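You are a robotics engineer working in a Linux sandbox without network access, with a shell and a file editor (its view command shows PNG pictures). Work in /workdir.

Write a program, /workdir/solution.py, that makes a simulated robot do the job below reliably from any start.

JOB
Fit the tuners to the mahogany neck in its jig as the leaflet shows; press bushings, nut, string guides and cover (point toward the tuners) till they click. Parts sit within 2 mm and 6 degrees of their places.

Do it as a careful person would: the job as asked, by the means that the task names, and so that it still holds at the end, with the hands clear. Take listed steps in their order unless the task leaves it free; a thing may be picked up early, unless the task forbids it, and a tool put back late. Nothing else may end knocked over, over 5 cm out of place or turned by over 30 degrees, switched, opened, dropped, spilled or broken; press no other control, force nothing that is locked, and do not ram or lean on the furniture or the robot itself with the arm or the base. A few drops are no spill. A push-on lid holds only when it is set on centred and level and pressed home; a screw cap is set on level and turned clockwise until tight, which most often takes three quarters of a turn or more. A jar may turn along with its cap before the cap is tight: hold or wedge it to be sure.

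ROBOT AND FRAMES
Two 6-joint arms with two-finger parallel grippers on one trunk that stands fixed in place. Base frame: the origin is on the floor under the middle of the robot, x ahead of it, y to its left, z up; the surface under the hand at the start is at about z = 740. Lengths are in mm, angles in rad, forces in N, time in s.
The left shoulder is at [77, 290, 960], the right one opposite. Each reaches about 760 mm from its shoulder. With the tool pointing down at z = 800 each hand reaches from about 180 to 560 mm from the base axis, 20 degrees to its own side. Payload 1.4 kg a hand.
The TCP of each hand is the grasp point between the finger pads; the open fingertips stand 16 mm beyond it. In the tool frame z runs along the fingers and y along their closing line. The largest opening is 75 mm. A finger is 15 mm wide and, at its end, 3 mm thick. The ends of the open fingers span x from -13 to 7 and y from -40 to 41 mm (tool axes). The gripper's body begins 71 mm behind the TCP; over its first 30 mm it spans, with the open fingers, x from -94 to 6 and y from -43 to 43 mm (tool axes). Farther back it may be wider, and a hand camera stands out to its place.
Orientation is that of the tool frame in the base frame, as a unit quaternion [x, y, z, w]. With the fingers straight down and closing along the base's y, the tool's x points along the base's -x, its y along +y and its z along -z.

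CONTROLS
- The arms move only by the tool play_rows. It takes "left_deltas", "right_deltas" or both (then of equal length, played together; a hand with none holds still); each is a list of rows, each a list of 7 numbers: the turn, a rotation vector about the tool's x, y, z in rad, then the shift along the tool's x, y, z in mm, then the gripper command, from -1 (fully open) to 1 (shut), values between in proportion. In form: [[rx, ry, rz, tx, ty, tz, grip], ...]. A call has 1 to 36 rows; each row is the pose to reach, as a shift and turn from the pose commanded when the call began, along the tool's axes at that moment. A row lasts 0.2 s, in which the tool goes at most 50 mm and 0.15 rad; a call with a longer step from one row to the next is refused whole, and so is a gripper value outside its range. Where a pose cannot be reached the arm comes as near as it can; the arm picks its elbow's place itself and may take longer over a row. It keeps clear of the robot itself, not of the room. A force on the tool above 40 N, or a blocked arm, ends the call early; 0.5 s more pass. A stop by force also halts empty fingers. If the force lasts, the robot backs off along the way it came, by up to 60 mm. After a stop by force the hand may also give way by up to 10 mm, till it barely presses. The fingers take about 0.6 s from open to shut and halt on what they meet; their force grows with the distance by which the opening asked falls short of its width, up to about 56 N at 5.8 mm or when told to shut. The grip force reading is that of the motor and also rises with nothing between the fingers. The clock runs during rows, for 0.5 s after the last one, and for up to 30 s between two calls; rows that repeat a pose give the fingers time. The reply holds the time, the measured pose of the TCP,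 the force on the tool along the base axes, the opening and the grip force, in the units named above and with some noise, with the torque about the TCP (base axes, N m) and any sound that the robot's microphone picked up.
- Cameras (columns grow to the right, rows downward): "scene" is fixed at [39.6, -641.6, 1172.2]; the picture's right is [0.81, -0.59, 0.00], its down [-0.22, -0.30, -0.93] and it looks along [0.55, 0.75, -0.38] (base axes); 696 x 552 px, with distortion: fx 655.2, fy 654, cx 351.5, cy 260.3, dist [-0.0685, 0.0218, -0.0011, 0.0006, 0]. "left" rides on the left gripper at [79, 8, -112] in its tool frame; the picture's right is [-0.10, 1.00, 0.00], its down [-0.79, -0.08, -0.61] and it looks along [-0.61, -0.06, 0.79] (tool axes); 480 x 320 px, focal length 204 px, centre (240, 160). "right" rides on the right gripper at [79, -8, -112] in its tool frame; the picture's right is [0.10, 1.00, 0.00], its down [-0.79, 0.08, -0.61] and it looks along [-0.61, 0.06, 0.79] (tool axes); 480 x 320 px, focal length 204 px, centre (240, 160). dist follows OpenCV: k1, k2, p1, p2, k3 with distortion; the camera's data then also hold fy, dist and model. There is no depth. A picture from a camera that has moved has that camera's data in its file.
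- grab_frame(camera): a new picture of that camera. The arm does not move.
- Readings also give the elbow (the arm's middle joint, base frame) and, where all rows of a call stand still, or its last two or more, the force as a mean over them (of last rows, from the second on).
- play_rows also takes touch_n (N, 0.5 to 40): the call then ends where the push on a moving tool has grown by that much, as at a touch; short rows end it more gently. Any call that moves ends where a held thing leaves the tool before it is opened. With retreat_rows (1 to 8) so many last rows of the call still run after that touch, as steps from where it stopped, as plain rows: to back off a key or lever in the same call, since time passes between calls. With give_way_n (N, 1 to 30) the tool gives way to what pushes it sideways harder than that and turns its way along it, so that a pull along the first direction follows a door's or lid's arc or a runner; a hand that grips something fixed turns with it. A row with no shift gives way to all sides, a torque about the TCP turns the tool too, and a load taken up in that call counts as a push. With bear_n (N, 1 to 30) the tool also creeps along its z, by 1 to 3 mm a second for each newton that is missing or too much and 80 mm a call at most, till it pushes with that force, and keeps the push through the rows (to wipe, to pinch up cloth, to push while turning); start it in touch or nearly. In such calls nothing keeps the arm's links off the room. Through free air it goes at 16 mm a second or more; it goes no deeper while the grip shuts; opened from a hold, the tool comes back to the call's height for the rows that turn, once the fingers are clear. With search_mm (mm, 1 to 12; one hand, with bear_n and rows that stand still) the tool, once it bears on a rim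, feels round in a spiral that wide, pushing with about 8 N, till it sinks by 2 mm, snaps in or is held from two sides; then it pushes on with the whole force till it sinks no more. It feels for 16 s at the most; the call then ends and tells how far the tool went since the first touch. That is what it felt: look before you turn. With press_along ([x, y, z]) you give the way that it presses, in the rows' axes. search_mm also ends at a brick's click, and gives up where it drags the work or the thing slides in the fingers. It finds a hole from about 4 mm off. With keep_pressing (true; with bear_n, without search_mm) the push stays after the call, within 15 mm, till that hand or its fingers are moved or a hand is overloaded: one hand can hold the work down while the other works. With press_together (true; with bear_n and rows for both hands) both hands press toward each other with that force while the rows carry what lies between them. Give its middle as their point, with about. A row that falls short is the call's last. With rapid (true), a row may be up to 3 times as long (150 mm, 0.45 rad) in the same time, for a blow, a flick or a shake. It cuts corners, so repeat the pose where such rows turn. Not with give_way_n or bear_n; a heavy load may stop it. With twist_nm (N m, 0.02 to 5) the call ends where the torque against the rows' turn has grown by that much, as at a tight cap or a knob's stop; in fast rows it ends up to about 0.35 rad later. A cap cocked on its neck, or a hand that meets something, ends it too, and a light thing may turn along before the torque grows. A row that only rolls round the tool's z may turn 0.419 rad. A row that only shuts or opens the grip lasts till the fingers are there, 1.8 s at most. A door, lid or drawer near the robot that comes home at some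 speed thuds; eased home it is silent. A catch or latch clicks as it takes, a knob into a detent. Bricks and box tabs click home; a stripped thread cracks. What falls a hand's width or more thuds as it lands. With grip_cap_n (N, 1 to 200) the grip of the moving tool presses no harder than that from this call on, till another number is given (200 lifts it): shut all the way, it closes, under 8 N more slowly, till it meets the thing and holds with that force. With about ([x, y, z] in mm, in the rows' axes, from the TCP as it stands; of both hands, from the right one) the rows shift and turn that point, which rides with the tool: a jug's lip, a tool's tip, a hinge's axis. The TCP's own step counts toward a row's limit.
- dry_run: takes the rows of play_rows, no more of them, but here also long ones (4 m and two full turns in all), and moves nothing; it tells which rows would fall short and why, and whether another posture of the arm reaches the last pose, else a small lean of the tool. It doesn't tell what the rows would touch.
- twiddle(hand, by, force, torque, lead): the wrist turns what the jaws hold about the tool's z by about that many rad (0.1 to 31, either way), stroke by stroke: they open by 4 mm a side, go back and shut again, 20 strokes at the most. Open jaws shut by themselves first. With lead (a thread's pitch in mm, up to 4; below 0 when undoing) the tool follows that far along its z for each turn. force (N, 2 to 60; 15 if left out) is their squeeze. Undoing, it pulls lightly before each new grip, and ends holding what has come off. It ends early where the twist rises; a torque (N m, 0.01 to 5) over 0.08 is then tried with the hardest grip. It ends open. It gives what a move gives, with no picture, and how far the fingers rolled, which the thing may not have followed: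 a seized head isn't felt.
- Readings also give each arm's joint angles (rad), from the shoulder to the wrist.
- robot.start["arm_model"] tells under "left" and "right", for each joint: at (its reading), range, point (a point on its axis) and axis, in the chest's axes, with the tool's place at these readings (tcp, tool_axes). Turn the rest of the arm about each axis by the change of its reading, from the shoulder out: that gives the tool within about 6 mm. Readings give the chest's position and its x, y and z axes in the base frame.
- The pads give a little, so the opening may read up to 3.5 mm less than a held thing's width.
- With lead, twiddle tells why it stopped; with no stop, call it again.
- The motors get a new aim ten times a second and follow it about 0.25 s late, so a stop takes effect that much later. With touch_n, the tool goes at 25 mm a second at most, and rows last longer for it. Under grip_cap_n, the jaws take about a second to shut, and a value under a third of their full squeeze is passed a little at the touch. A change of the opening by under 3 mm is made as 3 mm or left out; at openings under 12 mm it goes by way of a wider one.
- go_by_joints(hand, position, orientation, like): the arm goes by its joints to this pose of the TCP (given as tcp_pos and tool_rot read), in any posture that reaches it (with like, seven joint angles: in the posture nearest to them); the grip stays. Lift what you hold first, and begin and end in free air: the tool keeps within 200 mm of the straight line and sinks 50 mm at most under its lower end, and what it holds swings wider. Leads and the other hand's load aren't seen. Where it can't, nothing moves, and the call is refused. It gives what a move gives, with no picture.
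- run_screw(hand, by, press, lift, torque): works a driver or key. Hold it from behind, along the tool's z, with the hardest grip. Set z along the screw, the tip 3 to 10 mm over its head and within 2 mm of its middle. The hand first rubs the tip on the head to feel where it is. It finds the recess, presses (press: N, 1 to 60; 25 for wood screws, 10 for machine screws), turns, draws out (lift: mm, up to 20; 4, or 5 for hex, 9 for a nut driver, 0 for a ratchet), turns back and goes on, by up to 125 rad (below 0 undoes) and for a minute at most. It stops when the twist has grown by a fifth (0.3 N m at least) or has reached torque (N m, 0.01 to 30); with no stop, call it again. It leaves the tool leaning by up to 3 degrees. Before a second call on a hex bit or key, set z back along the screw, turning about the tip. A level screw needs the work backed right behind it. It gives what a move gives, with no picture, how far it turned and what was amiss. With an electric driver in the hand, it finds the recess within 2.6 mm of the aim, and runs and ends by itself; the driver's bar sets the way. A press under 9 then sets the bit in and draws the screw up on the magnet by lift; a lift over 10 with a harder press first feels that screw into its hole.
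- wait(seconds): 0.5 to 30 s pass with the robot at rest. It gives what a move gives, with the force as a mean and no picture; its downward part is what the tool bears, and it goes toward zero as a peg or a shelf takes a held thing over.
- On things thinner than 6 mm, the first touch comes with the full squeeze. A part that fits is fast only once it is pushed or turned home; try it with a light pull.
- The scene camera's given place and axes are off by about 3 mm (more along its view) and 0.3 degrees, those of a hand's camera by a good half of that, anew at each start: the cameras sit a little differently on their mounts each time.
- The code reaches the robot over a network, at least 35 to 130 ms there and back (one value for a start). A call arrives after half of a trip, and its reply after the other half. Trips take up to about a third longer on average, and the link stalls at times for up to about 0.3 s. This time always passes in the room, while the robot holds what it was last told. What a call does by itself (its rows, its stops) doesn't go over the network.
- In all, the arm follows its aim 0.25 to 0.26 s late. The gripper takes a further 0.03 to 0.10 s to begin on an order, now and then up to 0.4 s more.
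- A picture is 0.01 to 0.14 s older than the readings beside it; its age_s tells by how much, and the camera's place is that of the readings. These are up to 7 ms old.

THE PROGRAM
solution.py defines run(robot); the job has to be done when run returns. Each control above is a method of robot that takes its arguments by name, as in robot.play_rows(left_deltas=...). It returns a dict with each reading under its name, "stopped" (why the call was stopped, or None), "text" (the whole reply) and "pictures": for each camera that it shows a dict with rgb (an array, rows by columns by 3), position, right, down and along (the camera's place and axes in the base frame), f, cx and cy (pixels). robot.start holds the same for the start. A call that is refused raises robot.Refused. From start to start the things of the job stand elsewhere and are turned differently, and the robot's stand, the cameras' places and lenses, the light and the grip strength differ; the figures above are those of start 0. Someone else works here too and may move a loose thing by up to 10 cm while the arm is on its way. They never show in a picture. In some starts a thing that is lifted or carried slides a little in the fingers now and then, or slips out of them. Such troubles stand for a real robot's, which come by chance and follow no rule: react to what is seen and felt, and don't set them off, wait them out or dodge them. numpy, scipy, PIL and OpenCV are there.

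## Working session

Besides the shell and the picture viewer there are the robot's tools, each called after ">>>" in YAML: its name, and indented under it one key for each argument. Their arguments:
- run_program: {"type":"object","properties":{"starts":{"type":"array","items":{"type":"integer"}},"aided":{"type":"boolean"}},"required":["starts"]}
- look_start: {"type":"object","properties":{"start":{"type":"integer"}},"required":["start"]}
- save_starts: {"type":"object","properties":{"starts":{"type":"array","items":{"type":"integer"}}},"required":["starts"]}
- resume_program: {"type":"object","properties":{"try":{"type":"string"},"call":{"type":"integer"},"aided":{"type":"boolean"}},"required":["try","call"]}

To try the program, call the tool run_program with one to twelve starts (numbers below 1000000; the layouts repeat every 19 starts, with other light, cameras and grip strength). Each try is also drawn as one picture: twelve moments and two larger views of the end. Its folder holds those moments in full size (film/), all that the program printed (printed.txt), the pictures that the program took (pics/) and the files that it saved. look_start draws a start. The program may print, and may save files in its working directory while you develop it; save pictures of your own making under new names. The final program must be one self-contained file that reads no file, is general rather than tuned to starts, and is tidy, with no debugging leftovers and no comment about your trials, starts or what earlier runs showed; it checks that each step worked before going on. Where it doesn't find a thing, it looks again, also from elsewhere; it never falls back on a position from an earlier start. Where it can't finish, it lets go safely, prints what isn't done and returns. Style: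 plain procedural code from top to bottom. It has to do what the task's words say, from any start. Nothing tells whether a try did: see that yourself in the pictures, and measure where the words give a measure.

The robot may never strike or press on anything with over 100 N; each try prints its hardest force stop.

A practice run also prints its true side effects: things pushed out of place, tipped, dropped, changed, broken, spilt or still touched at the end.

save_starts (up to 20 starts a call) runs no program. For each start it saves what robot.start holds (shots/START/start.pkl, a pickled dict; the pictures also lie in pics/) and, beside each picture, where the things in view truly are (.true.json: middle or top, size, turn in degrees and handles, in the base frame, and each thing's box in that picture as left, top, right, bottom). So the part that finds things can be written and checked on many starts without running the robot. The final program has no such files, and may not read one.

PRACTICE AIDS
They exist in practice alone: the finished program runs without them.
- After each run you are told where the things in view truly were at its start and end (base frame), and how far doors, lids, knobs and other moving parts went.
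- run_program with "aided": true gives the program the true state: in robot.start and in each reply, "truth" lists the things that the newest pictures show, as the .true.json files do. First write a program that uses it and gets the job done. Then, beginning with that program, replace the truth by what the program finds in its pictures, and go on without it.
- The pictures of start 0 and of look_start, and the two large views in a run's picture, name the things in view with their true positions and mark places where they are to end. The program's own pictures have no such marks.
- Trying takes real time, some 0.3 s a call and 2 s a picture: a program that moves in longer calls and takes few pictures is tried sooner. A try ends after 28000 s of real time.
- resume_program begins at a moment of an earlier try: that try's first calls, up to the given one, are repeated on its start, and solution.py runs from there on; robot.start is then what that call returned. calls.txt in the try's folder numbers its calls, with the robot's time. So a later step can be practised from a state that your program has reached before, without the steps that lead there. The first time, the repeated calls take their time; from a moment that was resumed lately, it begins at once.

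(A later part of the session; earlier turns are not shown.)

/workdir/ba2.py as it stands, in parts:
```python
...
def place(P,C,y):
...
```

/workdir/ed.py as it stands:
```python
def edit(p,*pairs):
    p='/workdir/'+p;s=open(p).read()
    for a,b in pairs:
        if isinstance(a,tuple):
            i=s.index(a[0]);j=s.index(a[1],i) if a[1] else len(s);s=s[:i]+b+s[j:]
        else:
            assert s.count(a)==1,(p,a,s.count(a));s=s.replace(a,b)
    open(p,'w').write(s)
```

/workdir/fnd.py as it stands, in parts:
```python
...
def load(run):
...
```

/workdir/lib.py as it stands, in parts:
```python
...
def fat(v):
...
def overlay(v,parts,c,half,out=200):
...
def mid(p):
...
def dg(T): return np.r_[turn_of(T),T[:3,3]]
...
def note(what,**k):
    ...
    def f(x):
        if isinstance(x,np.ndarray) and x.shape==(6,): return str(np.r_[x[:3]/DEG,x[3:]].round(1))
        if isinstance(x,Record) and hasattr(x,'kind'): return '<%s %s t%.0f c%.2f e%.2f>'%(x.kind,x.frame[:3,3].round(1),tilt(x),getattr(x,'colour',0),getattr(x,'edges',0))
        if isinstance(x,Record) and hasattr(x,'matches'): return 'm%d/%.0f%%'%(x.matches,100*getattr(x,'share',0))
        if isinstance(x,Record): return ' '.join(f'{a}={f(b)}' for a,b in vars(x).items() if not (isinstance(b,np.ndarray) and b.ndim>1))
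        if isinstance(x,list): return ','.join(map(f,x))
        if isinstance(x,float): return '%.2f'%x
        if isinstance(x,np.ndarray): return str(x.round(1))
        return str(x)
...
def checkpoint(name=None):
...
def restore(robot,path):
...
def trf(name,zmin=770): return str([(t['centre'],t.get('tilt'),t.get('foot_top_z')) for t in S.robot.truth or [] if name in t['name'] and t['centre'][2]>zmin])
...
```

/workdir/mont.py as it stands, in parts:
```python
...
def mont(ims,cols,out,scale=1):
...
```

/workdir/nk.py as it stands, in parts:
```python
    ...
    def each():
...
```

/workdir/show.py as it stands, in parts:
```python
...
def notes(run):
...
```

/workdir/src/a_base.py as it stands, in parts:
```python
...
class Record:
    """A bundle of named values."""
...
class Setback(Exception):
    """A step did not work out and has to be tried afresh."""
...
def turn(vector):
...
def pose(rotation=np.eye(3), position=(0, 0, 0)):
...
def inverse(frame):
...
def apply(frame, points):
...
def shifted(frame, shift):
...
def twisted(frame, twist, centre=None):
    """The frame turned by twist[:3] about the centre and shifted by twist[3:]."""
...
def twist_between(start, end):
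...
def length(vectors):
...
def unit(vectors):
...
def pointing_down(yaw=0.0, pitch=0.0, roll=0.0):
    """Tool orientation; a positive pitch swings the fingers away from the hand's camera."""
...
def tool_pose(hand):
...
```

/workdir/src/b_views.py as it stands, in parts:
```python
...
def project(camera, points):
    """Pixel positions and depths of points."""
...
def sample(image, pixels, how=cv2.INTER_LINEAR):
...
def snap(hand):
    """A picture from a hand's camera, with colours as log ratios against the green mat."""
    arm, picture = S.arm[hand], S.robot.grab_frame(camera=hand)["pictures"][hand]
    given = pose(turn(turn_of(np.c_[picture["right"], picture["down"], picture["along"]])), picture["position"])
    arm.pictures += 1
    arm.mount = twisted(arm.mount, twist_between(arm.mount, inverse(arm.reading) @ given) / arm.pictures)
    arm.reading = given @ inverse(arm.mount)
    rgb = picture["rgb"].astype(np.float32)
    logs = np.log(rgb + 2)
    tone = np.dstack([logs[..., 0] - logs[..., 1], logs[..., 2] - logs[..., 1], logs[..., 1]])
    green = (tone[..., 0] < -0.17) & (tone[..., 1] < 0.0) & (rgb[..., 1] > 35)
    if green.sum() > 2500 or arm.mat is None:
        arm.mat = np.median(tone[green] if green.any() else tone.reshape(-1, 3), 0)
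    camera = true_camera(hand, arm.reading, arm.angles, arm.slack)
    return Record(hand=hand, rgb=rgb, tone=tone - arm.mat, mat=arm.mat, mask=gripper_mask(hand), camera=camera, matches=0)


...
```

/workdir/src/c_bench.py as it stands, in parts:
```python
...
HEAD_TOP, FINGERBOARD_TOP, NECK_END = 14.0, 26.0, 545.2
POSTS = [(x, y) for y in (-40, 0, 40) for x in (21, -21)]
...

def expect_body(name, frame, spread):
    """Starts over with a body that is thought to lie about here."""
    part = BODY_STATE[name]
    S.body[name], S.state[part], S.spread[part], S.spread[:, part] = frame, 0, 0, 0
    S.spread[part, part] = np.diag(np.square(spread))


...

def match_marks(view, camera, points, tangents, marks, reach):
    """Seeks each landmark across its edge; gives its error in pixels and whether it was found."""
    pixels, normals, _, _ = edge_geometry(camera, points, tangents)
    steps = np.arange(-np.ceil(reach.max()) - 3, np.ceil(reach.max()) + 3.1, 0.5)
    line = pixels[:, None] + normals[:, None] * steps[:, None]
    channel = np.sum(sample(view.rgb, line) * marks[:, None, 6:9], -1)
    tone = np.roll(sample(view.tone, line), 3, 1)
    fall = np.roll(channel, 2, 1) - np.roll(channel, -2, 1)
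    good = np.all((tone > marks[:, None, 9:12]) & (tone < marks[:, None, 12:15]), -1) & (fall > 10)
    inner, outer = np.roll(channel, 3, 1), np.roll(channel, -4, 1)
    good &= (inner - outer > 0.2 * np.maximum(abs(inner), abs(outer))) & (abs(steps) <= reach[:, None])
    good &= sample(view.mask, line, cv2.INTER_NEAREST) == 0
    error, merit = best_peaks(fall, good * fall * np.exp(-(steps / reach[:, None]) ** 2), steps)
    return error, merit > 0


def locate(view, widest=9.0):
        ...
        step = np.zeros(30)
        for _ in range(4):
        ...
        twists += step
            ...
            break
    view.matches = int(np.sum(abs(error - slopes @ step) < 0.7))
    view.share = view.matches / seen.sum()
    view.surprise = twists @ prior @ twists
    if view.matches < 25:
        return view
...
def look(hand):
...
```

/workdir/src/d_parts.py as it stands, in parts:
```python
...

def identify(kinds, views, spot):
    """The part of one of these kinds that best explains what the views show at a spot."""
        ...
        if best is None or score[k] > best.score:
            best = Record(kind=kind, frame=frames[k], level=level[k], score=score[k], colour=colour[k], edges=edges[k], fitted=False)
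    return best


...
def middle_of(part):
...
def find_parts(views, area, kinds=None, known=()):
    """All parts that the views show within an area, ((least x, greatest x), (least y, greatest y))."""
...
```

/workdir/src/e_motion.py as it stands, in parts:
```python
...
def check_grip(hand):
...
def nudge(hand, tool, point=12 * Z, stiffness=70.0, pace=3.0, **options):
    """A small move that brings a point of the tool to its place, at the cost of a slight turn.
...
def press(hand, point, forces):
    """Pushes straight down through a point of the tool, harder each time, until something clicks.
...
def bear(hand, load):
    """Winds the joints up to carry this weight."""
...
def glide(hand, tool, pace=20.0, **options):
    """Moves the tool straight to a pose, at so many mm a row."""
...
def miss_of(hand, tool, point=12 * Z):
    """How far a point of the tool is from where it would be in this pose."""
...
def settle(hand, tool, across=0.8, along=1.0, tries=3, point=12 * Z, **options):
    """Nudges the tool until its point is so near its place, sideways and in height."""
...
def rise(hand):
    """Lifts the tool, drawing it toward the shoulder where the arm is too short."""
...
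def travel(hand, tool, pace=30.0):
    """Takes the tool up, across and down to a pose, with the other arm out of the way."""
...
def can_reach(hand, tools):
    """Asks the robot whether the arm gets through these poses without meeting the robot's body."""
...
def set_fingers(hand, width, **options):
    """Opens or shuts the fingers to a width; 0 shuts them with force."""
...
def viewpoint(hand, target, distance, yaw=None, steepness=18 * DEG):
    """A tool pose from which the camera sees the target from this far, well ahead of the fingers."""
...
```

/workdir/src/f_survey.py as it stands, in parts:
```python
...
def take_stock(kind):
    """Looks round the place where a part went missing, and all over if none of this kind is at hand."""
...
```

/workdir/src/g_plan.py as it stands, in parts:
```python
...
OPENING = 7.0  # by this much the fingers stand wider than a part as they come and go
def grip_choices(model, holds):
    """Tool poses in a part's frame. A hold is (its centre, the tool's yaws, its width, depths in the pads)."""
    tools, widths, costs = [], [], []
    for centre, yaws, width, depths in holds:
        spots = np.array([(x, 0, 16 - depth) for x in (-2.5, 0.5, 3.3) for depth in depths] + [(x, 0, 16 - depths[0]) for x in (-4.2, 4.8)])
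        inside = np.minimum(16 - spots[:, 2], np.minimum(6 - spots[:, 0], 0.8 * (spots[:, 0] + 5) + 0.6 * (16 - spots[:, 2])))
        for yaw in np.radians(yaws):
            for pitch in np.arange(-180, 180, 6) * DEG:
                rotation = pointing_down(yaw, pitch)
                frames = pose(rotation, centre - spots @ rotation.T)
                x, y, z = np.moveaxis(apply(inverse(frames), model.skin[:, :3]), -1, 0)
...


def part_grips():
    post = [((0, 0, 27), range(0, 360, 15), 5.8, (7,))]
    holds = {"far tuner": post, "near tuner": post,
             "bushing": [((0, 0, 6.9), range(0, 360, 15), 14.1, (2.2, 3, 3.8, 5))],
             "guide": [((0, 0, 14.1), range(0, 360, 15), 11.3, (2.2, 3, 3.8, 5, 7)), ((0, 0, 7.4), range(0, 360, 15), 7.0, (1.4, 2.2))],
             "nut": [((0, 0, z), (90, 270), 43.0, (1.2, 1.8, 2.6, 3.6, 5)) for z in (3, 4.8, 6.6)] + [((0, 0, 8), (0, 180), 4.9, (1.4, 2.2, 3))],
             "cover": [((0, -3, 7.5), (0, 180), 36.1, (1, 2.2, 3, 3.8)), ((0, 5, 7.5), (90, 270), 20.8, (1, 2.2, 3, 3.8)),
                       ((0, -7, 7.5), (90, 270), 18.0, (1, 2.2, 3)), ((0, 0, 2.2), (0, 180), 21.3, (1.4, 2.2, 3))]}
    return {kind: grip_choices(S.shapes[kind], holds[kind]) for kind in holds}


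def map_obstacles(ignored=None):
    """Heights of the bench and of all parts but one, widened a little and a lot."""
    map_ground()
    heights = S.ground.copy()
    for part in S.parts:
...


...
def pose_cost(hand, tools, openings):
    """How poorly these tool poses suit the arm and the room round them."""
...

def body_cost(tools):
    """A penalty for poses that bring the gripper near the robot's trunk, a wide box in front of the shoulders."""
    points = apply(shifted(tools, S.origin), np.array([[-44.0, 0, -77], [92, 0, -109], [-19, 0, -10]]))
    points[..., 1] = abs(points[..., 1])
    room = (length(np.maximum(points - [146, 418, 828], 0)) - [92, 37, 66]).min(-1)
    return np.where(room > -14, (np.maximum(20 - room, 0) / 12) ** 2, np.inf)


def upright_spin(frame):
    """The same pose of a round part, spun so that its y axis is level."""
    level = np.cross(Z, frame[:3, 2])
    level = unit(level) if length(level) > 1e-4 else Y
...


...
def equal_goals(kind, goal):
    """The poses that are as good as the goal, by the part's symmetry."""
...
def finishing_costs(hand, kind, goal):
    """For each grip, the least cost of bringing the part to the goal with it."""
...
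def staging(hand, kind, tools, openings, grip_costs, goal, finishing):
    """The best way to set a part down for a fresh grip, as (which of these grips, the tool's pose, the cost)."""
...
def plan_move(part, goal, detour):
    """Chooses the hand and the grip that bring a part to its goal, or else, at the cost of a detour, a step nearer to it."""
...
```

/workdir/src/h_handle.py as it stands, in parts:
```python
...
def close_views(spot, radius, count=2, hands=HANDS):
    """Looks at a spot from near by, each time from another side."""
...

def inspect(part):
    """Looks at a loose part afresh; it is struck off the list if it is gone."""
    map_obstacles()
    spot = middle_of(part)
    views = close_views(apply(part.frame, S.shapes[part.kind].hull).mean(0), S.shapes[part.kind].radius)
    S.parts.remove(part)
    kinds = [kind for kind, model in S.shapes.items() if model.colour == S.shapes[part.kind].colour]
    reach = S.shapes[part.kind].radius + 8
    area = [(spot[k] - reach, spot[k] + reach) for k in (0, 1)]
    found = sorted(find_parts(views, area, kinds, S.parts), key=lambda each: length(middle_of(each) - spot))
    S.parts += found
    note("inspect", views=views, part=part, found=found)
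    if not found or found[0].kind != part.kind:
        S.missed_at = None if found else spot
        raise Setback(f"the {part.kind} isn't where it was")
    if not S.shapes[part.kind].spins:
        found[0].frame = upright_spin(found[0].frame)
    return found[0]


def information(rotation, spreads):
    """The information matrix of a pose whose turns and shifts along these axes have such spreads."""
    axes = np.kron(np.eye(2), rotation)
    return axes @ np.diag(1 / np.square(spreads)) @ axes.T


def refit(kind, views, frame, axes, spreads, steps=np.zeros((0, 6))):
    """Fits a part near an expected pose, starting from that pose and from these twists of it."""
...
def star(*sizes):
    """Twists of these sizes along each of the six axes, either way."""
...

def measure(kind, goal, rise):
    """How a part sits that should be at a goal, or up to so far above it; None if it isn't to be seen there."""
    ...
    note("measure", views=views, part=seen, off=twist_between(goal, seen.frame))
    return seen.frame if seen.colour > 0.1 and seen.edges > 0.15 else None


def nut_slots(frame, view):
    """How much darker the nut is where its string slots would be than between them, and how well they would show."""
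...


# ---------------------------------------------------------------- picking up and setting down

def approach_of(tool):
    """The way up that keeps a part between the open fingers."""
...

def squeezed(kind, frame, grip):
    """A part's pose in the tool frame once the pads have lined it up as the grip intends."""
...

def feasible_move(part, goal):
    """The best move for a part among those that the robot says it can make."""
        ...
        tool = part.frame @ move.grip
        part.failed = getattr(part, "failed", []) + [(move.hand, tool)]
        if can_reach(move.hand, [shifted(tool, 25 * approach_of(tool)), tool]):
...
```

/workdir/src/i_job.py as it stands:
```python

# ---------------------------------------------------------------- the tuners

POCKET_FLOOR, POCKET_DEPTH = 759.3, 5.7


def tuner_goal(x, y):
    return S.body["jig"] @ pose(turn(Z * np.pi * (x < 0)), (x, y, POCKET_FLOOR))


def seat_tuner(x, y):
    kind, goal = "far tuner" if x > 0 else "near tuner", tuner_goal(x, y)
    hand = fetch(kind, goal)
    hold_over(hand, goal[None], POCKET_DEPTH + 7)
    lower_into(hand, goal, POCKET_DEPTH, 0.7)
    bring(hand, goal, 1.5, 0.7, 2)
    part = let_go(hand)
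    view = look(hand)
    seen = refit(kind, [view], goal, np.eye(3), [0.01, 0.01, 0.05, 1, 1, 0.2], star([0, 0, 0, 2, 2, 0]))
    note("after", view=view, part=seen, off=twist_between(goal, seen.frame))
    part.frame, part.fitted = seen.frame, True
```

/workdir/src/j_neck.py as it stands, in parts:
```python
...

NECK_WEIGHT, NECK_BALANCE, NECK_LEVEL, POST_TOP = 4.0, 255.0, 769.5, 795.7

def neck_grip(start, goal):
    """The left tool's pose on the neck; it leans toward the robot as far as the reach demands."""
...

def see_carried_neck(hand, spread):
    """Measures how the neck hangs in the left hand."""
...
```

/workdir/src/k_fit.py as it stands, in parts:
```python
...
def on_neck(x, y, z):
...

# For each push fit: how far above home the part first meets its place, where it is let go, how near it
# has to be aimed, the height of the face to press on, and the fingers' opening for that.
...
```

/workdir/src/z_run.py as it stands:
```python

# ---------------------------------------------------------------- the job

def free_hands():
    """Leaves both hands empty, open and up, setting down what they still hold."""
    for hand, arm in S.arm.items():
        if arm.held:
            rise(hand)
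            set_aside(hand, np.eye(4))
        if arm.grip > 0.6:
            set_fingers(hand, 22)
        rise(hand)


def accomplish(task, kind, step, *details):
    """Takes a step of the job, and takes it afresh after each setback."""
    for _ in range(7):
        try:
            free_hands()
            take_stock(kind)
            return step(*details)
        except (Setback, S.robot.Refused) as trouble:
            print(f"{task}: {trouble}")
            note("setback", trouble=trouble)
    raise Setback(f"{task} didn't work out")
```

```bash
cd /workdir && cat > t4.py <<'E'
from show import *
R=pickle.load(open('runs/040_start2/body.pkl','rb'));S.origin=np.zeros(3)
def room(T):
    p=apply(T,np.array([[-44.0, 0, -77], [92, 0, -109], [-19, 0, -10]]));p[...,1]=abs(p[...,1])
    return (length(np.maximum(p-[146,418,828],0))-[92,37,66]).min(-1)
o={}
for i in range(0,len(R),5):
    g=R[i:i+5];ok=[r for r in g if r[-1]];bad=[r for r in g if not r[-1]]
    b=min(ok,key=lambda r:r[7]) if ok else None;w=max(bad,key=lambda r:r[7]) if bad else None
    o.setdefault(g[0][4],[]).append('%d/%d:'%g[0][5:7]+('%.0f(%+.0f)%s'%(b[7],room(b[0]),'k' if w and w[2]=='ik' else '') if b else '-'))
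for k,v in o.items(): print(k,*v)
print({r[2][0][:200] for r in R[200:260] if r[2] and r[2]!='ik'}.pop())
E
python t4.py
```

```text
-180 -50/0:- -25/0:- 0/0:- 0/-35:- 0/35:- 25/0:- 50/0:-
-150 -50/0:- -25/0:- 0/0:- 0/-35:248(-1) 0/35:- 25/0:- 50/0:-
-120 -50/0:- -25/0:266(-12) 0/0:261(+2) 0/-35:218(+4) 0/35:- 25/0:244(+7) 50/0:-
-90 -50/0:226(-12) -25/0:226(-12) 0/0:226(-11) 0/-35:182(-15) 0/35:- 25/0:226(-10) 50/0:226(-11)
-60 -50/0:191(-5) -25/0:204(+6) 0/0:218(+2) 0/-35:182(-7) 0/35:- 25/0:239(-12) 50/0:-
-30 -50/0:148(-37) -25/0:174(-14) 0/0:200(+0) 0/-35:209(-12) 0/35:- 25/0:- 50/0:-
0 -50/0:134(-45) -25/0:143(-41) 0/0:187(-7) 0/-35:266(-5) 0/35:261(-9) 25/0:- 50/0:-
30 -50/0:148(-37) -25/0:174(-14) 0/0:196(-4) 0/-35:- 0/35:213(-9) 25/0:- 50/0:-
60 -50/0:187(-9) -25/0:204(+6) 0/0:218(+2) 0/-35:- 0/35:182(-7) 25/0:257(+6) 50/0:-
90 -50/0:222(-16) -25/0:222(-16) 0/0:226(-11) 0/-35:- 0/35:182(-15) 25/0:- 50/0:-
120 -50/0:- -25/0:- 0/0:- 0/-35:- 0/35:- 25/0:- 50/0:-
150 -50/0:- -25/0:- 0/0:- 0/-35:- 0/35:- 25/0:- 50/0:-
left hand would fall short: row 3, 4 (row 3: the arm would meet the robot's body; short by 8.0 mm and 0.017 rad; no clear posture reaches the last pose from here; it does with the tool turned by [0.0,
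```

View /workdir/v/a.png

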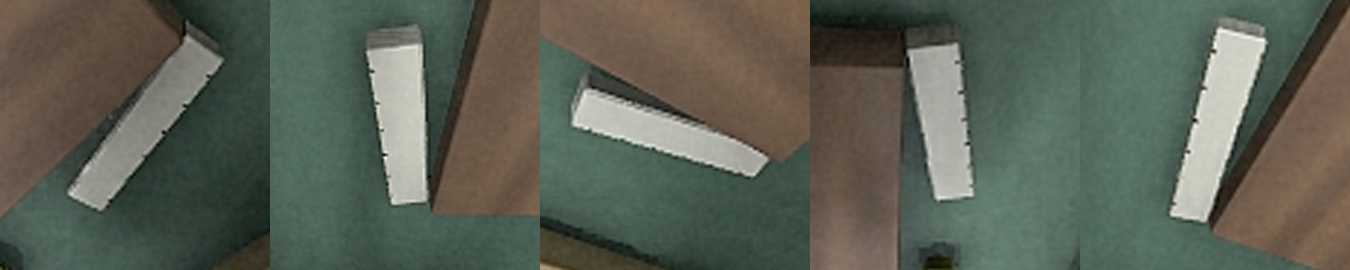

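```bash
cd /workdir && cat > t4.py <<'E'
from show import *
from scipy.optimize import minimize
A,_=pickle.load(open('runs/034_start0/body.pkl','rb'));B=pickle.load(open('runs/040_start2/body.pkl','rb'))
T=[];y=[]
for t,q,txt in A:
    s=' '.join(txt)
    if 'fall short' in s and 'body' not in s: continue
    T.append(t);y.append('fall short' not in s)
for r in B:
    if r[2]=='ik' or (r[2] and 'body' not in r[2][0]): continue
    T.append(r[0]);y.append(r[-1])
T=np.array(T);y=np.array(y);print(len(y),y.mean())
def room(p,T):
    c=p[2:].reshape(-1,4);c=np.vstack([c,c*[1,-1,1,1]]);P=apply(T,c[:,:3]);P[...,1]=abs(P[...,1])
    d=P-[p[0],418,p[1]]
    return (length(np.maximum(d,0))+np.minimum(d.max(-1),0)-c[:,3]).min(-1)
rng=np.random.default_rng(0);res=[]
for it in range(14):
    K=2+it%2
    p0=np.r_[146,828,np.array([[-44,0,-77,92],[92,0,-109,37],[0,20,-80,40]][:K]).ravel()]+rng.normal(0,12,2+4*K)
    p=p0
    for s in (10,4):
        p=minimize(lambda p:np.logaddexp(0,-room(p,T)*(2*y-1)/s).sum()+1e-4*np.sum((p-p0)**2),p,method='L-BFGS-B').x
    r=room(p,T);res.append((np.logaddexp(0,-r*(2*y-1)/4).sum(),((r>0)!=y).sum(),r[y].min(),r[~y].max(),p))
for r in sorted(res,key=lambda r:r[0])[:7]: print(np.round(r[:4],1),r[4].round())
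E
python t4.py; cat > t3.py <<'E'
from show import *
class R: start={};Refused=Exception
restore(R(),'runs/028_start0/ck_404.pkl');del S.robot.n
D=notes('037')
for e in D['log']:
    if e['what']=='nut':
        V=[fat(v) for v in e['views']];p=identify(['nut'],V[:2],mid(e['part']))
        for k in (0,2):
            F=p.frame@twisted(np.eye(4),np.r_[k*np.pi/2,0,0,0,0,0],np.array([0,0,4.8]))
            print(k,F[2,:3],[tuple(np.round(nut_slots(F,v),3).tolist()) for v in V])
E
python t3.py
```

```text
1157 0.6283491789109766
[138.6  61.  -25.   11.4] [ 142.  863.  -86.  -52.  -69.   32.   99.  -10. -129.   18.  -16.   30.  -49.   54.]
[138.6  61.  -24.7  11.4] [ 144.  864.  -86.   51.  -69.   30.   99.   11. -129.   16.  -16.   30.  -49.   52.]
[140.1  60.  -24.9  11.3] [ 142.  864.  -80.   43.  -67.   41.  100.   11. -130.   16.  -15.   32.  -50.   52.]
[184.3  88.  -27.   16.6] [ 146.  856.  -40.   -2.  -63.   84.   90.    7. -125.   23.   -9.   12.  -80.   50.]
[184.3  88.  -27.   16.6] [ 146.  856.  -40.   -2.  -63.   84.   91.    8. -125.   22.   -1.   23.  -78.   39.]
[184.4  88.  -26.9  16.5] [ 146.  856.  -40.   -2.  -63.   84.   90.   -7. -125.   23.    2.   -7.  -79.   42.]
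[184.4  88.  -26.8  16.6] [ 147.  857.  -40.   -2.  -64.   83.   90.    7. -125.   22.]
0 [ 0.  1. -0.] [(0.007, 0.803), (0.698, 0.681), (-0.011, 0.673), (-0.084, 0.678), (0.91, 0.826)]
2 [ 0. -1.  0.] [(0.148, 1.486), (-0.002, 0.682), (0.022, 1.933), (-0.004, 0.676), (0.013, 0.816)]
```

```bash
cd /workdir && python - <<'E'
from ed import edit
edit('src/g_plan.py',(("def body_cost(tools):","def upright_spin"),'''def body_cost(tools):
    """A penalty for poses that bring the gripper near the robot's trunk, a wide box in front of the shoulders."""
    balls = np.array([(x, k * y, z, radius) for x, y, z, radius in ((-86, 52, -69, 31), (99, 10, -129, 17), (-16, 30, -49, 53)) for k in (1, -1)])
    points = apply(shifted(tools, S.origin), balls[:, :3])
    points[..., 1] = abs(points[..., 1])
    beyond = points - [143, 418, 863]
    room = (length(np.maximum(beyond, 0)) + np.minimum(beyond.max(-1), 0) - balls[:, 3]).min(-1)
    return np.where(room > -18, (np.maximum(16 - room, 0) / 9) ** 2, np.inf)


'''))
edit('src/h_handle.py',(("def nut_slots(","# ---------------------------------------------------------------- picking up"),'''def slot_signs(frame, view):
    """How much darker a nut in this pose is where its string slots would be than between them."""
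    sight = unit(apply(inverse(frame), view.camera[None, :3, 3])[0] - [0, 0, 9.6])
    bands = [(np.linspace((0, -1.8, 9.6), (0, 1.8, 9.6), 8), sight[2]),
             (np.linspace((0, 2.45, 8.2), (0, 2.45, 10), 8) * [1, np.sign(sight[1]), 1], abs(sight[1]))]
    shifts = (np.arange(-17.5, 18, 3.5)[:, None] + np.linspace(-0.9, 0.9, 7))[..., None, None] * X
    signs = 0.0
    for band, facing in bands:
        pixels = project(view.camera, (band + shifts) @ frame[:3, :3].T + frame[:3, 3])[0]
        if facing > 0.2 and not sample(view.mask, pixels, cv2.INTER_NEAREST).any():
            light = sample(view.rgb.mean(2), pixels, cv2.INTER_CUBIC)
            light = light.mean(2).min(1) / light.max()
            signs += facing * np.mean(light[1::2] - (light[:-1:2] + light[2::2]) / 2)
    return signs


'''))
E
cat > t3.py <<'E'
from show import *
class R: start={};Refused=Exception
restore(R(),'runs/028_start0/ck_404.pkl');del S.robot.n
D=notes('037')
for e in D['log']:
    if e['what']=='nut':
        V=[fat(v) for v in e['views']]
        for W in (V[:2],V[2:4],V):
          p=identify(['nut'],W,mid(e['part']));print(p.colour,p.edges,p.frame[:3,3])
          for k in (0,2):
            F=p.frame@twisted(np.eye(4),np.r_[k*np.pi/2,0,0,0,0,0],np.array([0,0,4.8]))
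            print(k,F[:3,2],[round(float(slot_signs(F,v)),3) for v in V])
        mont([overlay(v,[p],mid(p),25,270) for v in V],5,'v/a.png')
E
python t3.py
```

```text
0.5949483078886882 0.5192750602362713 [-102.19  427.21  742.41]
0 [ 0.98  0.19 -0.  ] [0.01, 0.112, 0.037, -0.01, 0.172]
2 [-0.98 -0.19  0.  ] [0.025, -0.007, -0.009, -0.012, 0.013]
0.49525032654918816 0.5204230682436957 [-102.15  426.42  742.75]
0 [0.98 0.19 0.  ] [0.152, 0.11, 0.049, 0.116, 0.166]
2 [-0.98 -0.19 -0.  ] [0.027, -0.003, -0.017, -0.013, 0.014]
0.5940973179918078 0.4967121340645619 [-102.11  426.45  742.76]
0 [ 0.98  0.19 -0.  ] [0.145, 0.111, 0.05, 0.111, 0.164]
2 [-0.98 -0.19  0.  ] [0.029, -0.002, -0.016, -0.013, 0.015]
```

View /workdir/v/a.png

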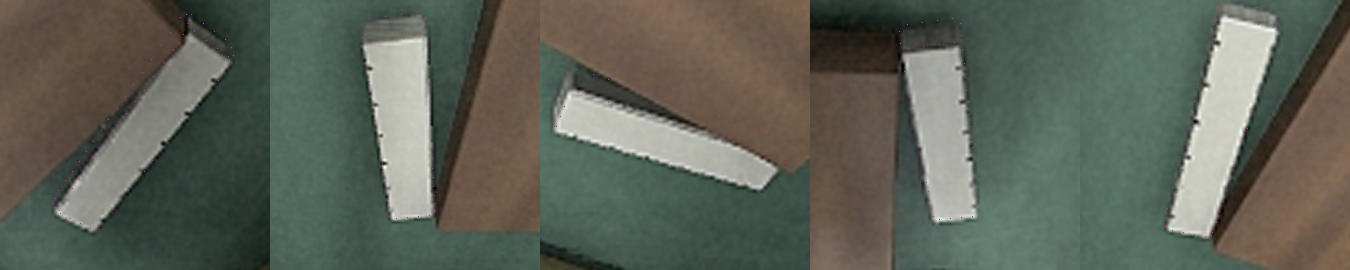

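```bash
cd /workdir && python - <<'E'
from ed import edit
edit('src/c_bench.py',
(("def expect_body(","def match_marks"),'''def expect_body(name, frame, spread, pivot=(0, 0, 0)):
    """Starts over with a body that is thought to lie about here."""
    part = BODY_STATE[name]
    S.body[name], S.state[part], S.spread[part], S.spread[:, part] = frame, 0, 0, 0
    disturb(name, spread, pivot)


def disturb(name, spread, pivot=(0, 0, 0)):
    """Allows that a body may have been turned about a point of it, and shifted, by so much."""
    part, modes = BODY_STATE[name], np.eye(6)
    modes[3:, :3] = np.cross(S.body[name][:3, :3] @ pivot, np.eye(3)).T
    S.spread[part, part] += modes * np.square(spread) @ modes.T


'''),
("""    view.matches = int(np.sum(abs(error - slopes @ step) < 0.7))
    view.share = view.matches / seen.sum()
    view.surprise = twists @ prior @ twists
""","""    matched = owner[seen][found][abs(error - slopes @ step) < 0.7]
    view.matches, view.neck_matches = len(matched), np.sum(matched == names.index("neck"))
"""))
edit('src/b_views.py',("camera=camera, matches=0)","camera=camera,\n                  matches=0, neck_matches=0)"))
edit('lib.py',("'m%d/%.0f%%'%(x.matches,100*getattr(x,'share',0))","'m%d/%d'%(x.matches,x.neck_matches)"),
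("    map_obstacles()\ndef savelog","    for p in S.parts: p.failed=getattr(p,'failed',[]);p.tries=getattr(p,'tries',0);p.lodged=getattr(p,'lodged',False)\n    map_obstacles()\ndef savelog"))
edit('src/d_parts.py',
("best = Record(kind=kind, frame=frames[k], level=level[k], score=score[k], colour=colour[k], edges=edges[k], fitted=False)",
 "best = new_part(kind, frames[k], score=score[k], colour=colour[k], edges=edges[k])"),
("def identify(",'''def new_part(kind, frame, **facts):
    """A part is fitted once it is in its place, and lodged if it is stuck there askew."""
    return Record(kind=kind, frame=frame, fitted=False, lodged=False, tries=0, failed=[], **facts)


def identify('''))
edit('src/g_plan.py',
('''A hold is (its centre, the tool's yaws, its width, depths in the pads)."""''','''A hold is (its centre, the fingers' closing lines, its width, depths in the pads)."""'''),
("for centre, yaws, width, depths in holds:","for centre, lines, width, depths in holds:"),
("""        for yaw in np.radians(yaws):
            for pitch in np.arange(-180, 180, 6) * DEG:
                rotation = pointing_down(yaw, pitch)
""","""        for line in lines:
            for pitch in np.arange(-180, 180, 6) * DEG:
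                rotation = turn(line) @ pointing_down(0, pitch)
"""),
(("def part_grips():","def map_obstacles"),'''def part_grips():
    around = np.outer(np.arange(0, 360, 15) * DEG, Z)
    along_x, along_y, along_z = around[6::12], around[::12], np.outer([-90 * DEG, 90 * DEG], X)
    post = [((0, 0, 27), around, 5.8, (7,))]
    holds = {"far tuner": post, "near tuner": post,
             "bushing": [((0, 0, 6.9), around, 14.1, (2.2, 3, 3.8, 5))],
             "guide": [((0, 0, 14.1), around, 11.3, (2.2, 3, 3.8, 5, 7)), ((0, 0, 7.4), around, 7.0, (1.4, 2.2))],
             "nut": [*(((0, 0, z), along_x, 43.0, (1.2, 1.8, 2.6, 3.6, 5)) for z in (3, 4.8, 6.6)),
                     ((0, 0, 8), along_y, 4.9, (1.4, 2.2, 3)), ((0, 0, 4.8), along_z, 9.6, (1.0, 1.6))],
             "cover": [((0, -3, 7.5), along_y, 36.1, (1, 2.2, 3, 3.8)), ((0, 5, 7.5), along_x, 20.8, (1, 2.2, 3, 3.8)),
                       ((0, -7, 7.5), along_x, 18.0, (1, 2.2, 3)), ((0, 0, 2.2), along_y, 21.3, (1.4, 2.2, 3))]}
    return {kind: grip_choices(S.shapes[kind], holds[kind]) for kind in holds}


'''),
('getattr(part, "failed", [])','part.failed'))
edit('src/h_handle.py',
(("def inspect(part):","def information"),'''def inspect(part):
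    """Looks at a loose part afresh; it is struck off the list if it is gone."""
    map_obstacles()
    model, spot = S.shapes[part.kind], middle_of(part)
    views = close_views(apply(part.frame, model.hull).mean(0), model.radius)
    S.parts.remove(part)
    kinds = [kind for kind, each in S.shapes.items() if each.colour == model.colour]
    area = [(spot[k] - model.radius - 8, spot[k] + model.radius + 8) for k in (0, 1)]
    found = sorted(find_parts(views, area, kinds, S.parts), key=lambda each: length(middle_of(each) - spot))
    S.parts += found
    note("inspect", views=views, part=part, found=found)
    if not found or found[0].kind != part.kind:
        S.missed_at = None if found else spot
        raise Setback(f"the {part.kind} isn't where it was")
    found[0].tries, found[0].failed = part.tries, part.failed
    if part.kind == "nut":
        find_nut_top(found[0], views)
    if not model.spins:
        found[0].frame = upright_spin(found[0].frame)
    return found[0]


'''),
(("def slot_signs(","def approach_of"),'''def slot_signs(frame, view):
    """How much darker a nut in this pose is where its string slots would be than between them; negative if no darker."""
    sight = unit(apply(inverse(frame), view.camera[None, :3, 3])[0] - [0, 0, 9.6])
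    bands = [(np.linspace((0, -1.8, 9.6), (0, 1.8, 9.6), 8), sight[2]),
             (np.linspace((0, 2.45, 8.2), (0, 2.45, 10), 8) * [1, np.sign(sight[1]), 1], abs(sight[1]))]
    places = np.linspace(-1, 1, 5)[:, None, None] + np.arange(-17.5, 18, 3.5)[:, None] + np.linspace(-0.6, 0.6, 5)
    signs = 0.0
    for band, facing in bands:
        pixels = project(view.camera, (band + places[..., None, None] * X) @ frame[:3, :3].T + frame[:3, 3])[0]
        if facing > 0.2 and not sample(view.mask, pixels, cv2.INTER_NEAREST).any():
            light = sample(view.rgb.mean(2), pixels, cv2.INTER_CUBIC)
            light = light.mean(3).min(2) / light.max()
            signs += facing * (np.mean(light[:, 1::2] - (light[:, :-1:2] + light[:, 2::2]) / 2, 1).max() - 0.05)
    return signs


def find_nut_top(nut, views):
    """Settles which long edge of the nut is its top, with more views if these leave it in doubt."""
    flipped = nut.frame @ pose(turn(np.pi * X), 9.6 * Z)
    lead = sum(slot_signs(nut.frame, view) - slot_signs(flipped, view) for view in views)
    note("slots", lead=lead)
    if abs(lead) < 0.12:
        lead += sum(slot_signs(nut.frame, view) - slot_signs(flipped, view) for view in close_views(middle_of(nut), 22, 5))
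        note("slots", lead=lead)
    if lead < 0:
        nut.frame = flipped


# ---------------------------------------------------------------- picking up and setting down

'''),
(("def feasible_move(",None),'''def feasible_move(part, goal, detour):
    """The best move for a part among those that the robot says it can make."""
    map_obstacles(part)
    for _ in range(8):
        move = plan_move(part, goal, detour)
        tool = part.frame @ move.grip
        part.failed.append((move.hand, tool))
        if can_reach(move.hand, [shifted(tool, 25 * approach_of(tool)), tool]):
            return move
    raise Setback(f"no arm gets at the {part.kind}")


def pick(part, move, goal):
    hand, arm = move.hand, S.arm[move.hand]
    tool = part.frame @ move.grip
    way, height = approach_of(tool), 28 if part.kind.endswith("tuner") or part.lodged else 17
    arm.grip = 1 - (move.width + OPENING) / 37.5
    travel(hand, shifted(tool, (height + 4) * way))
    settle(hand, shifted(tool, height * way), 2.5, 3, 2, pace=6)
    view = look(hand)
    seen = refit(part.kind, [view], part.frame, np.eye(3), [0.01, 0.01, 0.02, 1, 1, 0.1], star([0, 0, 0, 2, 2, 0]))
    note("before", view=view, part=seen, change=twist_between(part.frame, seen.frame))
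    part.lodged = False
    if not is_there(seen):
        raise Setback(f"the {part.kind} isn't where it was")
    tool = seen.frame @ move.grip
    settle(hand, shifted(tool, (height - 7) * way), 1.5, 3, 3, pace=5)
    for _ in range(3):
        settle(hand, shifted(tool, 4 * way), 1.3, 2, 3, pace=5)
        if settle(hand, tool, 1.7, 0.8, 3):
            break
    set_fingers(hand, 0)
    reached = tool_pose(hand)
    note("shut", miss=twist_between(tool, reached), width=arm.width)
    arm.held = Record(kind=part.kind, frame=squeezed(part.kind, inverse(reached) @ seen.frame, move.grip), width=move.width, goal=goal)
    check_grip(hand)
    S.parts.remove(part)
    glide(hand, shifted(reached, 25 * way), 8)


def hold_over(hand, goals, height):
    """Brings the held part over the handiest of these goals, and gives that goal."""
    held = S.arm[hand].held
    map_obstacles()
    tools = goals @ inverse(held.frame)
    costs = np.min([pose_cost(hand, shifted(tools, lift * Z), held.width + OPENING) + 2 * lift for lift in (0.5, 1.5, 3)], 0)
    for k in np.argsort(costs)[:4]:
        if costs[k] < np.inf and can_reach(hand, [shifted(tools[k], height * Z), tools[k]]):
            travel(hand, shifted(tools[k], (height + 6) * Z))
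            settle(hand, shifted(tools[k], height * Z), 2, 2, 2, pace=6)
            view = look(hand)
            note("held", view=view, part=Record(kind=held.kind, frame=tool_pose(hand) @ held.frame))
            return goals[k]
    raise Setback(f"the {held.kind} can't be brought to its place in this grip")


def bring(hand, frame, across, along, tries):
    """Nudges the held part to a pose, minding its foot most; gives how far the foot is then off."""
    held = S.arm[hand].held
    tool, foot = frame @ inverse(held.frame), held.frame[:3, 3]
    settle(hand, tool, across, along, tries, foot)
    return -miss_of(hand, tool, foot)


def lower_into(hand, goal, depth, taps=10):
    """Lowers the held part into a recess; as long as it lands on the rim, it is lifted and tried a little farther off."""
    for tap in range(taps):
        aim = shifted(goal, turn(2.4 * tap * Z) @ X * 0.5 * np.sqrt(max(tap - 1, 0)))
        before = bring(hand, shifted(aim, (depth + 2) * Z), 0.6, 1.2, 4)
        off = bring(hand, shifted(aim, -0.5 * Z), 0, 0, 1)
        note("tap", before=before, off=off)
        if off[2] < depth - 2.5:
            return
    raise Setback(f"the {S.arm[hand].held.kind} won't go into its place")


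def let_go(hand):
    """Opens the fingers a little and lifts them clear."""
    arm, tool = S.arm[hand], tool_pose(hand)
    held, arm.held = arm.held, None
    S.parts.append(new_part(held.kind, tool @ held.frame))
    set_fingers(hand, max(held.width + OPENING, 13))
    glide(hand, shifted(tool, 30 * approach_of(tool)), 6)
    return S.parts[-1]


def set_aside(hand):
    """Sets the held part down where it can be gripped afresh."""
    held = S.arm[hand].held
    map_obstacles()
    finishing = {each: finishing_costs(each, held.kind, held.goal) for each in HANDS}
    _, tool, cost = staging(hand, held.kind, inverse(held.frame)[None], np.array([held.width + OPENING]), np.zeros(1), held.goal, finishing)
    if cost == np.inf:
        raise Setback(f"there is nowhere to set the {held.kind} down")
    frame = hold_over(hand, (tool @ held.frame)[None], 12)
    bring(hand, shifted(frame, 4 * Z), 2, 1.5, 2)
    bring(hand, shifted(frame, -0.3 * Z), 2.5, 0.8, 2)
    note("aside", off=twist_between(frame, tool_pose(hand) @ held.frame), part=Record(kind=held.kind, frame=frame))
    return let_go(hand)


def fetch(kind, goal):
    """Gets a loose part of this kind into a hand, in a grip that serves to bring it to the goal."""
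    loose = [part for part in S.parts if part.kind == kind and not part.fitted]
    if not loose:
        raise Setback(f"no loose {kind} is in sight")
    part = min(loose, key=lambda each: length(middle_of(each) - goal[:3, 3]) + 300 * each.tries)
    for detour in (3.5, 5, 7, 10, 14, 20):
        part.tries += 1
        part = part if part.lodged else inspect(part)
        move = feasible_move(part, goal, detour)
        note("plan", move=move)
        pick(part, move, goal)
        if move.direct:
            return move.hand
        part = set_aside(move.hand)
    raise Setback(f"the {kind} won't come to hand")


def sits_well(frame, goal, round_part, across, low, high, lean):
    """Whether a pose is so near a goal: sideways, in height and in its turn."""
    off = twist_between(goal, frame)
    return length(off[3:5]) < across and low < off[5] < high and length(off[:2]) < lean and (round_part or abs(off[2]) < lean)


def confirm(part, goal, rise, *limits):
    """Looks whether a part is in its place; if not, it counts as loose again."""
    frame = measure(part.kind, goal, rise)
    part.fitted = frame is not None and sits_well(frame, goal, not S.shapes[part.kind].spins, *limits)
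    if frame is not None:
        part.frame, part.lodged = frame, not part.fitted
    if not part.fitted:
        raise Setback(f"the {part.kind} doesn't sit in its place")
'''),
("seen.frame if seen.colour > 0.1 and seen.edges > 0.15 else None","seen.frame if is_there(seen) else None"),
("def measure(",'''def is_there(seen):
    return seen.colour > 0.1 and seen.edges > 0.15


def measure('''))
open('/workdir/src/i_job.py','w').write('''

# ---------------------------------------------------------------- the tuners

POCKET_FLOOR, POCKET_DEPTH = 759.3, 5.7
TUNER_LIMITS = (2.4, -2.0, 2.0, 4.5 * DEG)


def tuner_place(x, y):
    return "far tuner" if x > 0 else "near tuner", S.body["jig"] @ pose(turn(Z * np.pi * (x < 0)), (x, y, POCKET_FLOOR))


def part_at(kind, goal):
    """The part of this kind that is fitted at a goal, or None."""
    return next((part for part in S.parts if part.fitted and part.kind == kind and length(part.frame[:3, 3] - goal[:3, 3]) < 12), None)


def seat_tuner(x, y):
    hand = fetch(*tuner_place(x, y))
    hold_over(hand, tuner_place(x, y)[1][None], POCKET_DEPTH + 7)
    goal = tuner_place(x, y)[1]
    lower_into(hand, goal, POCKET_DEPTH)
    bring(hand, goal, 1.5, 0.7, 2)
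    part = let_go(hand)
    disturb("jig", [0, 0, 0.0005, 0.2, 0.2, 0], 240 * Y)
    confirm(part, goal, POCKET_DEPTH, *TUNER_LIMITS)


def seat_tuners():
    """Fills the nest, the far row first, until a look at it shows all six tuners in place."""
    for _ in range(4):
        for x, y in sorted(POSTS, key=lambda post: -post[0]):
            if not part_at(*tuner_place(x, y)):
                accomplish("a tuner", tuner_place(x, y)[0], seat_tuner, x, y)
        map_obstacles()
        views = close_views(S.body["jig"][:3, 3] + 775 * Z, 50, 3)
        for x, y in POSTS:
            part = part_at(*tuner_place(x, y))
            seen = refit(part.kind, views, part.frame, np.eye(3), [0.02, 0.02, 0.05, 1, 1, 0.5], star([0, 0, 0, 1.5, 1.5, 0]))
            note("seated", part=seen, off=twist_between(tuner_place(x, y)[1], seen.frame))
            part.fitted = is_there(seen) and sits_well(seen.frame, tuner_place(x, y)[1], False, *TUNER_LIMITS)
            part.frame = seen.frame
        if all(part_at(*tuner_place(x, y)) for x, y in POSTS):
            return
    raise Setback("the tuners don't stay in the nest")
''')
edit('src/j_neck.py',("769.5, 795.7","770.3, 796.6"),
(("def see_carried_neck(",None),'''def neck_goal(lift=0.0):
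    return S.body["jig"] @ pose(position=(NECK_LEVEL + lift) * Z)


def neck_offsets(goal):
    """How far the neck's head, its middle and its heel are from where this pose has them."""
    points = np.outer([0, NECK_BALANCE, NECK_END], Y)
    return apply(S.body["neck"], points) - apply(goal, points)


def neck_is_down(across):
    head, middle, _ = neck_offsets(neck_goal())
    return max(length(head[:2]), length(middle[:2])) < across and max(abs(head[2]), abs(middle[2])) < 1.5


def neck_is_on_posts():
    head = neck_offsets(neck_goal())[0]
    return length(head[:2]) < 4 and head[2] < POST_TOP - NECK_LEVEL - 3.5


def see_neck():
    """Measures where the neck lies, by views of its head and of its middle."""
    disturb("neck", [0.003, 0.02, 0.005, 1.5, 1.5, 1], NECK_BALANCE * Y)
    disturb("jig", [0, 0, 0.001, 0.4, 0.4, 0], 240 * Y)
    map_obstacles()
    views = [view for y, count in ((20, 2), (330, 1)) for view in close_views((S.body["neck"] @ [0, y, 20, 1])[:3], 40, count)]
    note("neck", views=views, off=list(neck_offsets(neck_goal())), neck=dg(S.body["neck"]), jig=dg(S.body["jig"]), truth_=trf("neck"))
    if sum(view.neck_matches for view in views) < 90:
        raise Setback("the neck isn't where it was")


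def see_carried_neck(hands, doubt):
    """Measures how the neck hangs in the left hand."""
    held = S.arm["left"].held
    expect_body("neck", tool_pose("left") @ held.frame, doubt * np.array([0.004, 0.02, 0.004, 0.7, 0.7, 0.7]), NECK_BALANCE * Y)
    before = S.body["neck"]
    views = [look(hand) for hand in hands]
    note("carried", views=views, change=twist_between(before, S.body["neck"]), off=list(neck_offsets(neck_goal())), roll=dg(S.body["neck"])[1] / DEG)
    held.frame = inverse(tool_pose("left")) @ S.body["neck"]


def steer_neck(lift, across, tries):
    """Nudges the carried neck until it is level and in line at this height over its place."""
    held = S.arm["left"].held
    for _ in range(tries):
        head, middle, heel = neck_offsets(neck_goal(lift))
        if max(length(head[:2]), abs(middle[0]) / 1.3) < across and abs(head[2]) < 1.2 and abs(heel[2]) < 2.5:
            return True
        nudge("left", neck_goal(lift) @ inverse(held.frame), (held.frame @ [0, 80, 0, 1])[:3], [170, 60, 200])
        see_carried_neck(HANDS, 0.6)
    return False


def grasp_neck():
    arm, grip = S.arm["left"], neck_grip(S.body["neck"], neck_goal())
    tool = S.body["neck"] @ grip
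    arm.grip = 1 - 70 / 37.5
    travel("left", shifted(tool, -45 * tool[:3, 2]))
    look("left")
    tool = S.body["neck"] @ grip
    glide("left", shifted(tool, -12 * tool[:3, 2]), 8)
    settle("left", tool, 1.5, 2, 4, np.zeros(3), pace=5)
    set_fingers("left", 0)
    note("shut", miss=twist_between(tool, tool_pose("left")), width=arm.width)
    arm.held = Record(kind="neck", frame=inverse(tool_pose("left")) @ S.body["neck"], width=48)
    check_grip("left")
    see_carried_neck(["left"], 3)
    bear("left", NECK_WEIGHT)
    see_carried_neck(["left"], 3)


def release_neck():
    arm = S.arm["left"]
    bear("left", 0.0)
    arm.held = None
    set_fingers("left", 66)
    tool = tool_pose("left")
    glide("left", shifted(tool, -45 * tool[:3, 2]), 8)


def carry_neck(frame, pace):
    if glide("left", frame @ inverse(S.arm["left"].held.frame), pace)["stopped"]:
        raise Setback("the neck met something on its way")
    see_carried_neck(["left"], 3)


def mount_neck():
    """Puts the neck on the tuners' posts, or sets it straight if it is on them."""
    clear = POST_TOP - NECK_LEVEL
    if not S.arm["left"].held:
        see_neck()
        if neck_is_down(1.3):
            return
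        grasp_neck()
    if not neck_is_on_posts():
        carry_neck(shifted(S.body["neck"], 28 * Z), 6)
        carry_neck(pose(neck_goal()[:3, :3], np.r_[S.body["neck"][:2, 3] * 0.85, POST_TOP + 20]), 8)
        carry_neck(neck_goal(clear + 18), 10)
    travel("right", viewpoint("right", neck_goal(clear + 24)[:3, 3] - 15 * Y, 195, steepness=12 * DEG)[0])
    see_carried_neck(HANDS, 2)
    for _ in range(5):
        if not neck_is_on_posts():
            steer_neck(clear + 6, 1.3, 4)
            steer_neck(clear + 2.5, 0.7, 6)
            steer_neck(clear - 7, 0, 1)
    if not neck_is_on_posts():
        raise Setback("the posts don't enter the neck's holes")
    steer_neck(8, 1.2, 4)
    steer_neck(3.5, 0.6, 8)
    steer_neck(-1, 0, 1)
    release_neck()
    see_neck()
    if not neck_is_down(1.3):
        raise Setback("the neck doesn't lie true")
'''))
edit('src/k_fit.py',(("# For each push fit",None),'''# For each push fit: how far above home the part first meets its place, how far above home it is let go
# (0 if it is pressed home while held), the height of the face to press on, and the fingers' opening for that.
FITS = {"bushing": Record(entry=18.2, release=4.5, face=9.0, opening=9.0),
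        "nut": Record(entry=6.0, release=0.0, face=9.6, opening=0.0),
        "cover": Record(entry=6.1, release=3.0, face=8.95, opening=0.0),
        "guide": Record(entry=6.4, release=0.0, face=15.8, opening=0.0)}
FORCES = (5, 10, 15, 20, 24, 28)


def pressing_poses(top):
    """Tool poses with the fingertips' lowest edge on a point, and where that edge is in the tool."""
    choices = np.array([(yaw, pitch) for yaw in range(0, 360, 10) for pitch in range(10, 41, 5)]) * DEG
    rotations, edge = np.array([pointing_down(yaw, pitch) for yaw, pitch in choices]), np.array([-4.8, 0, 16])
    return pose(rotations, top - rotations @ edge), edge


def press_home(part):
    """Presses on a part that stands in its place until it clicks, with the hand turned another way each time."""
    fit, clicks, tried = FITS[part.kind], S.clicks, []
    for _ in range(8):
        map_obstacles(part)
        local = inverse(S.body["neck"]) @ part.frame
        tools, edge = pressing_poses((part.frame @ [0, 0, fit.face, 1])[:3])
        costs = {hand: pose_cost(hand, tools, fit.opening) - 0.5 * (hand == S.active) for hand in HANDS}
        for hand, tool in tried:
            costs[hand] += 1.5 * np.exp(-(length(tools[:, :3, 0] - tool[:3, 0]) / 0.6) ** 2)
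        hand = min(HANDS, key=lambda each: costs[each].min())
        tool = tools[costs[hand].argmin()]
        tried.append((hand, tool))
        note("pressplan", hand=hand, cost=costs[hand].min(), yaw=costs[hand].argmin() // 7 * 10, pitch=costs[hand].argmin() % 7 * 5 + 10)
        S.arm[hand].grip = 1 - 25 / 37.5
        travel(hand, shifted(tool, 24 * Z))
        set_fingers(hand, fit.opening)
        settle(hand, shifted(tool, 12 * Z), 1.5, 2, 3, edge, pace=5)
        look(hand)
        tool = shifted(tool, (S.body["neck"] @ local - part.frame)[:3, 3])
        for _ in range(3):
            settle(hand, shifted(tool, 3 * Z), 0.7, 1.5, 4, edge)
            settle(hand, tool, 0, 0, 1, edge)
            if length(miss_of(hand, tool, edge)[:2]) < 1.1:
                break
        note("touch", view=look(hand), part=part, miss=miss_of(hand, tool, edge))
        press(hand, edge, FORCES)
        glide(hand, shifted(tool, 22 * Z), 6)
        set_fingers(hand, 25)
        jolt()
        if S.clicks > clicks:
            return
    part.fitted, part.lodged = False, True
    raise Setback(f"the {part.kind} doesn't click")


def jolt():
    """Allows that a press has shifted the neck and the jig a little."""
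    for name in ("neck", "jig"):
        disturb(name, [0, 0, 0.001, 0.4, 0.4, 0], 240 * Y)


def insert(kind, place):
    """Brings a loose part to its place on the neck and lets it go there, pressed home if the grip allows."""
    fit = FITS[kind]
    hand = fetch(kind, shifted(on_neck(*place), fit.release * Z))
    checkpoint()
    goal = hold_over(hand, equal_goals(kind, shifted(on_neck(*place), fit.release * Z)), fit.entry - fit.release + 7)
    goal = pose(goal[:3, :3], on_neck(*place)[:3, 3])
    depth = min(6, fit.entry - fit.release)
    lower_into(hand, shifted(goal, (fit.entry - depth) * Z), depth)
    bring(hand, shifted(goal, fit.release * Z), 3, 1.5, 2)
    if not fit.release:
        note("inhand", view=look(hand), part=Record(kind=kind, frame=tool_pose(hand) @ S.arm[hand].held.frame))
        press(hand, (S.arm[hand].held.frame @ [0, 0, fit.face / 2, 1])[:3], FORCES)
    part = let_go(hand)
    jolt()
    return part, goal


def fit_part(kind, place):
    clicks = S.clicks
    part, goal = insert(kind, place)
    checkpoint()
    confirm(part, goal, 3.0, 2.0, -1.5, 3.5, 9 * DEG)
    if S.clicks == clicks:
        press_home(part)
    confirm(part, goal, 1.5, 2.0, -1.5, 1.5, 6 * DEG)
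'''))
open('/workdir/src/z_run.py','w').write('''

# ---------------------------------------------------------------- the job

def free_hands():
    """Leaves both hands open and up, setting down any small part that they still hold."""
    for hand, arm in S.arm.items():
        if arm.held and arm.held.kind != "neck":
            rise(hand)
            set_aside(hand)
        if not arm.held:
            if arm.grip > 0.6:
                set_fingers(hand, 22)
            rise(hand)


def accomplish(task, kind, step, *details):
    """Takes a step of the job, and takes it afresh after each setback."""
    for _ in range(10):
        try:
            free_hands()
            take_stock(kind)
            return step(*details)
        except (Setback, S.robot.Refused) as trouble:
            print(f"{task}: {trouble}")
            note("setback", trouble=trouble)
    raise Setback(f"{task} didn't work out")
''')
E
python t3.py; python mk.py 028_start0/ck_404 <<'E'
S.parts=[p for p in S.parts if p.frame[0,3]>-210]
fit_part("guide",(-19,70.2,7.6))
fit_part("nut",(0,103.3,20))
E
```

```text
0.5949483078886882 0.5192750602362713 [-102.19  427.21  742.41]
0 [ 0.98  0.19 -0.  ] [0.111, 0.078, 0.025, 0.056, 0.128]
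2 [-0.98 -0.19  0.  ] [-0.005, -0.036, -0.075, -0.036, -0.032]
0.49525032654918816 0.5204230682436957 [-102.15  426.42  742.75]
0 [0.98 0.19 0.  ] [0.121, 0.076, 0.032, 0.092, 0.126]
2 [-0.98 -0.19 -0.  ] [-0.002, -0.035, -0.064, -0.037, -0.026]
0.5940973179918078 0.4967121340645619 [-102.11  426.45  742.76]
0 [ 0.98  0.19 -0.  ] [0.116, 0.08, 0.034, 0.092, 0.124]
2 [-0.98 -0.19  0.  ] [-0.003, -0.035, -0.062, -0.035, -0.027]
```

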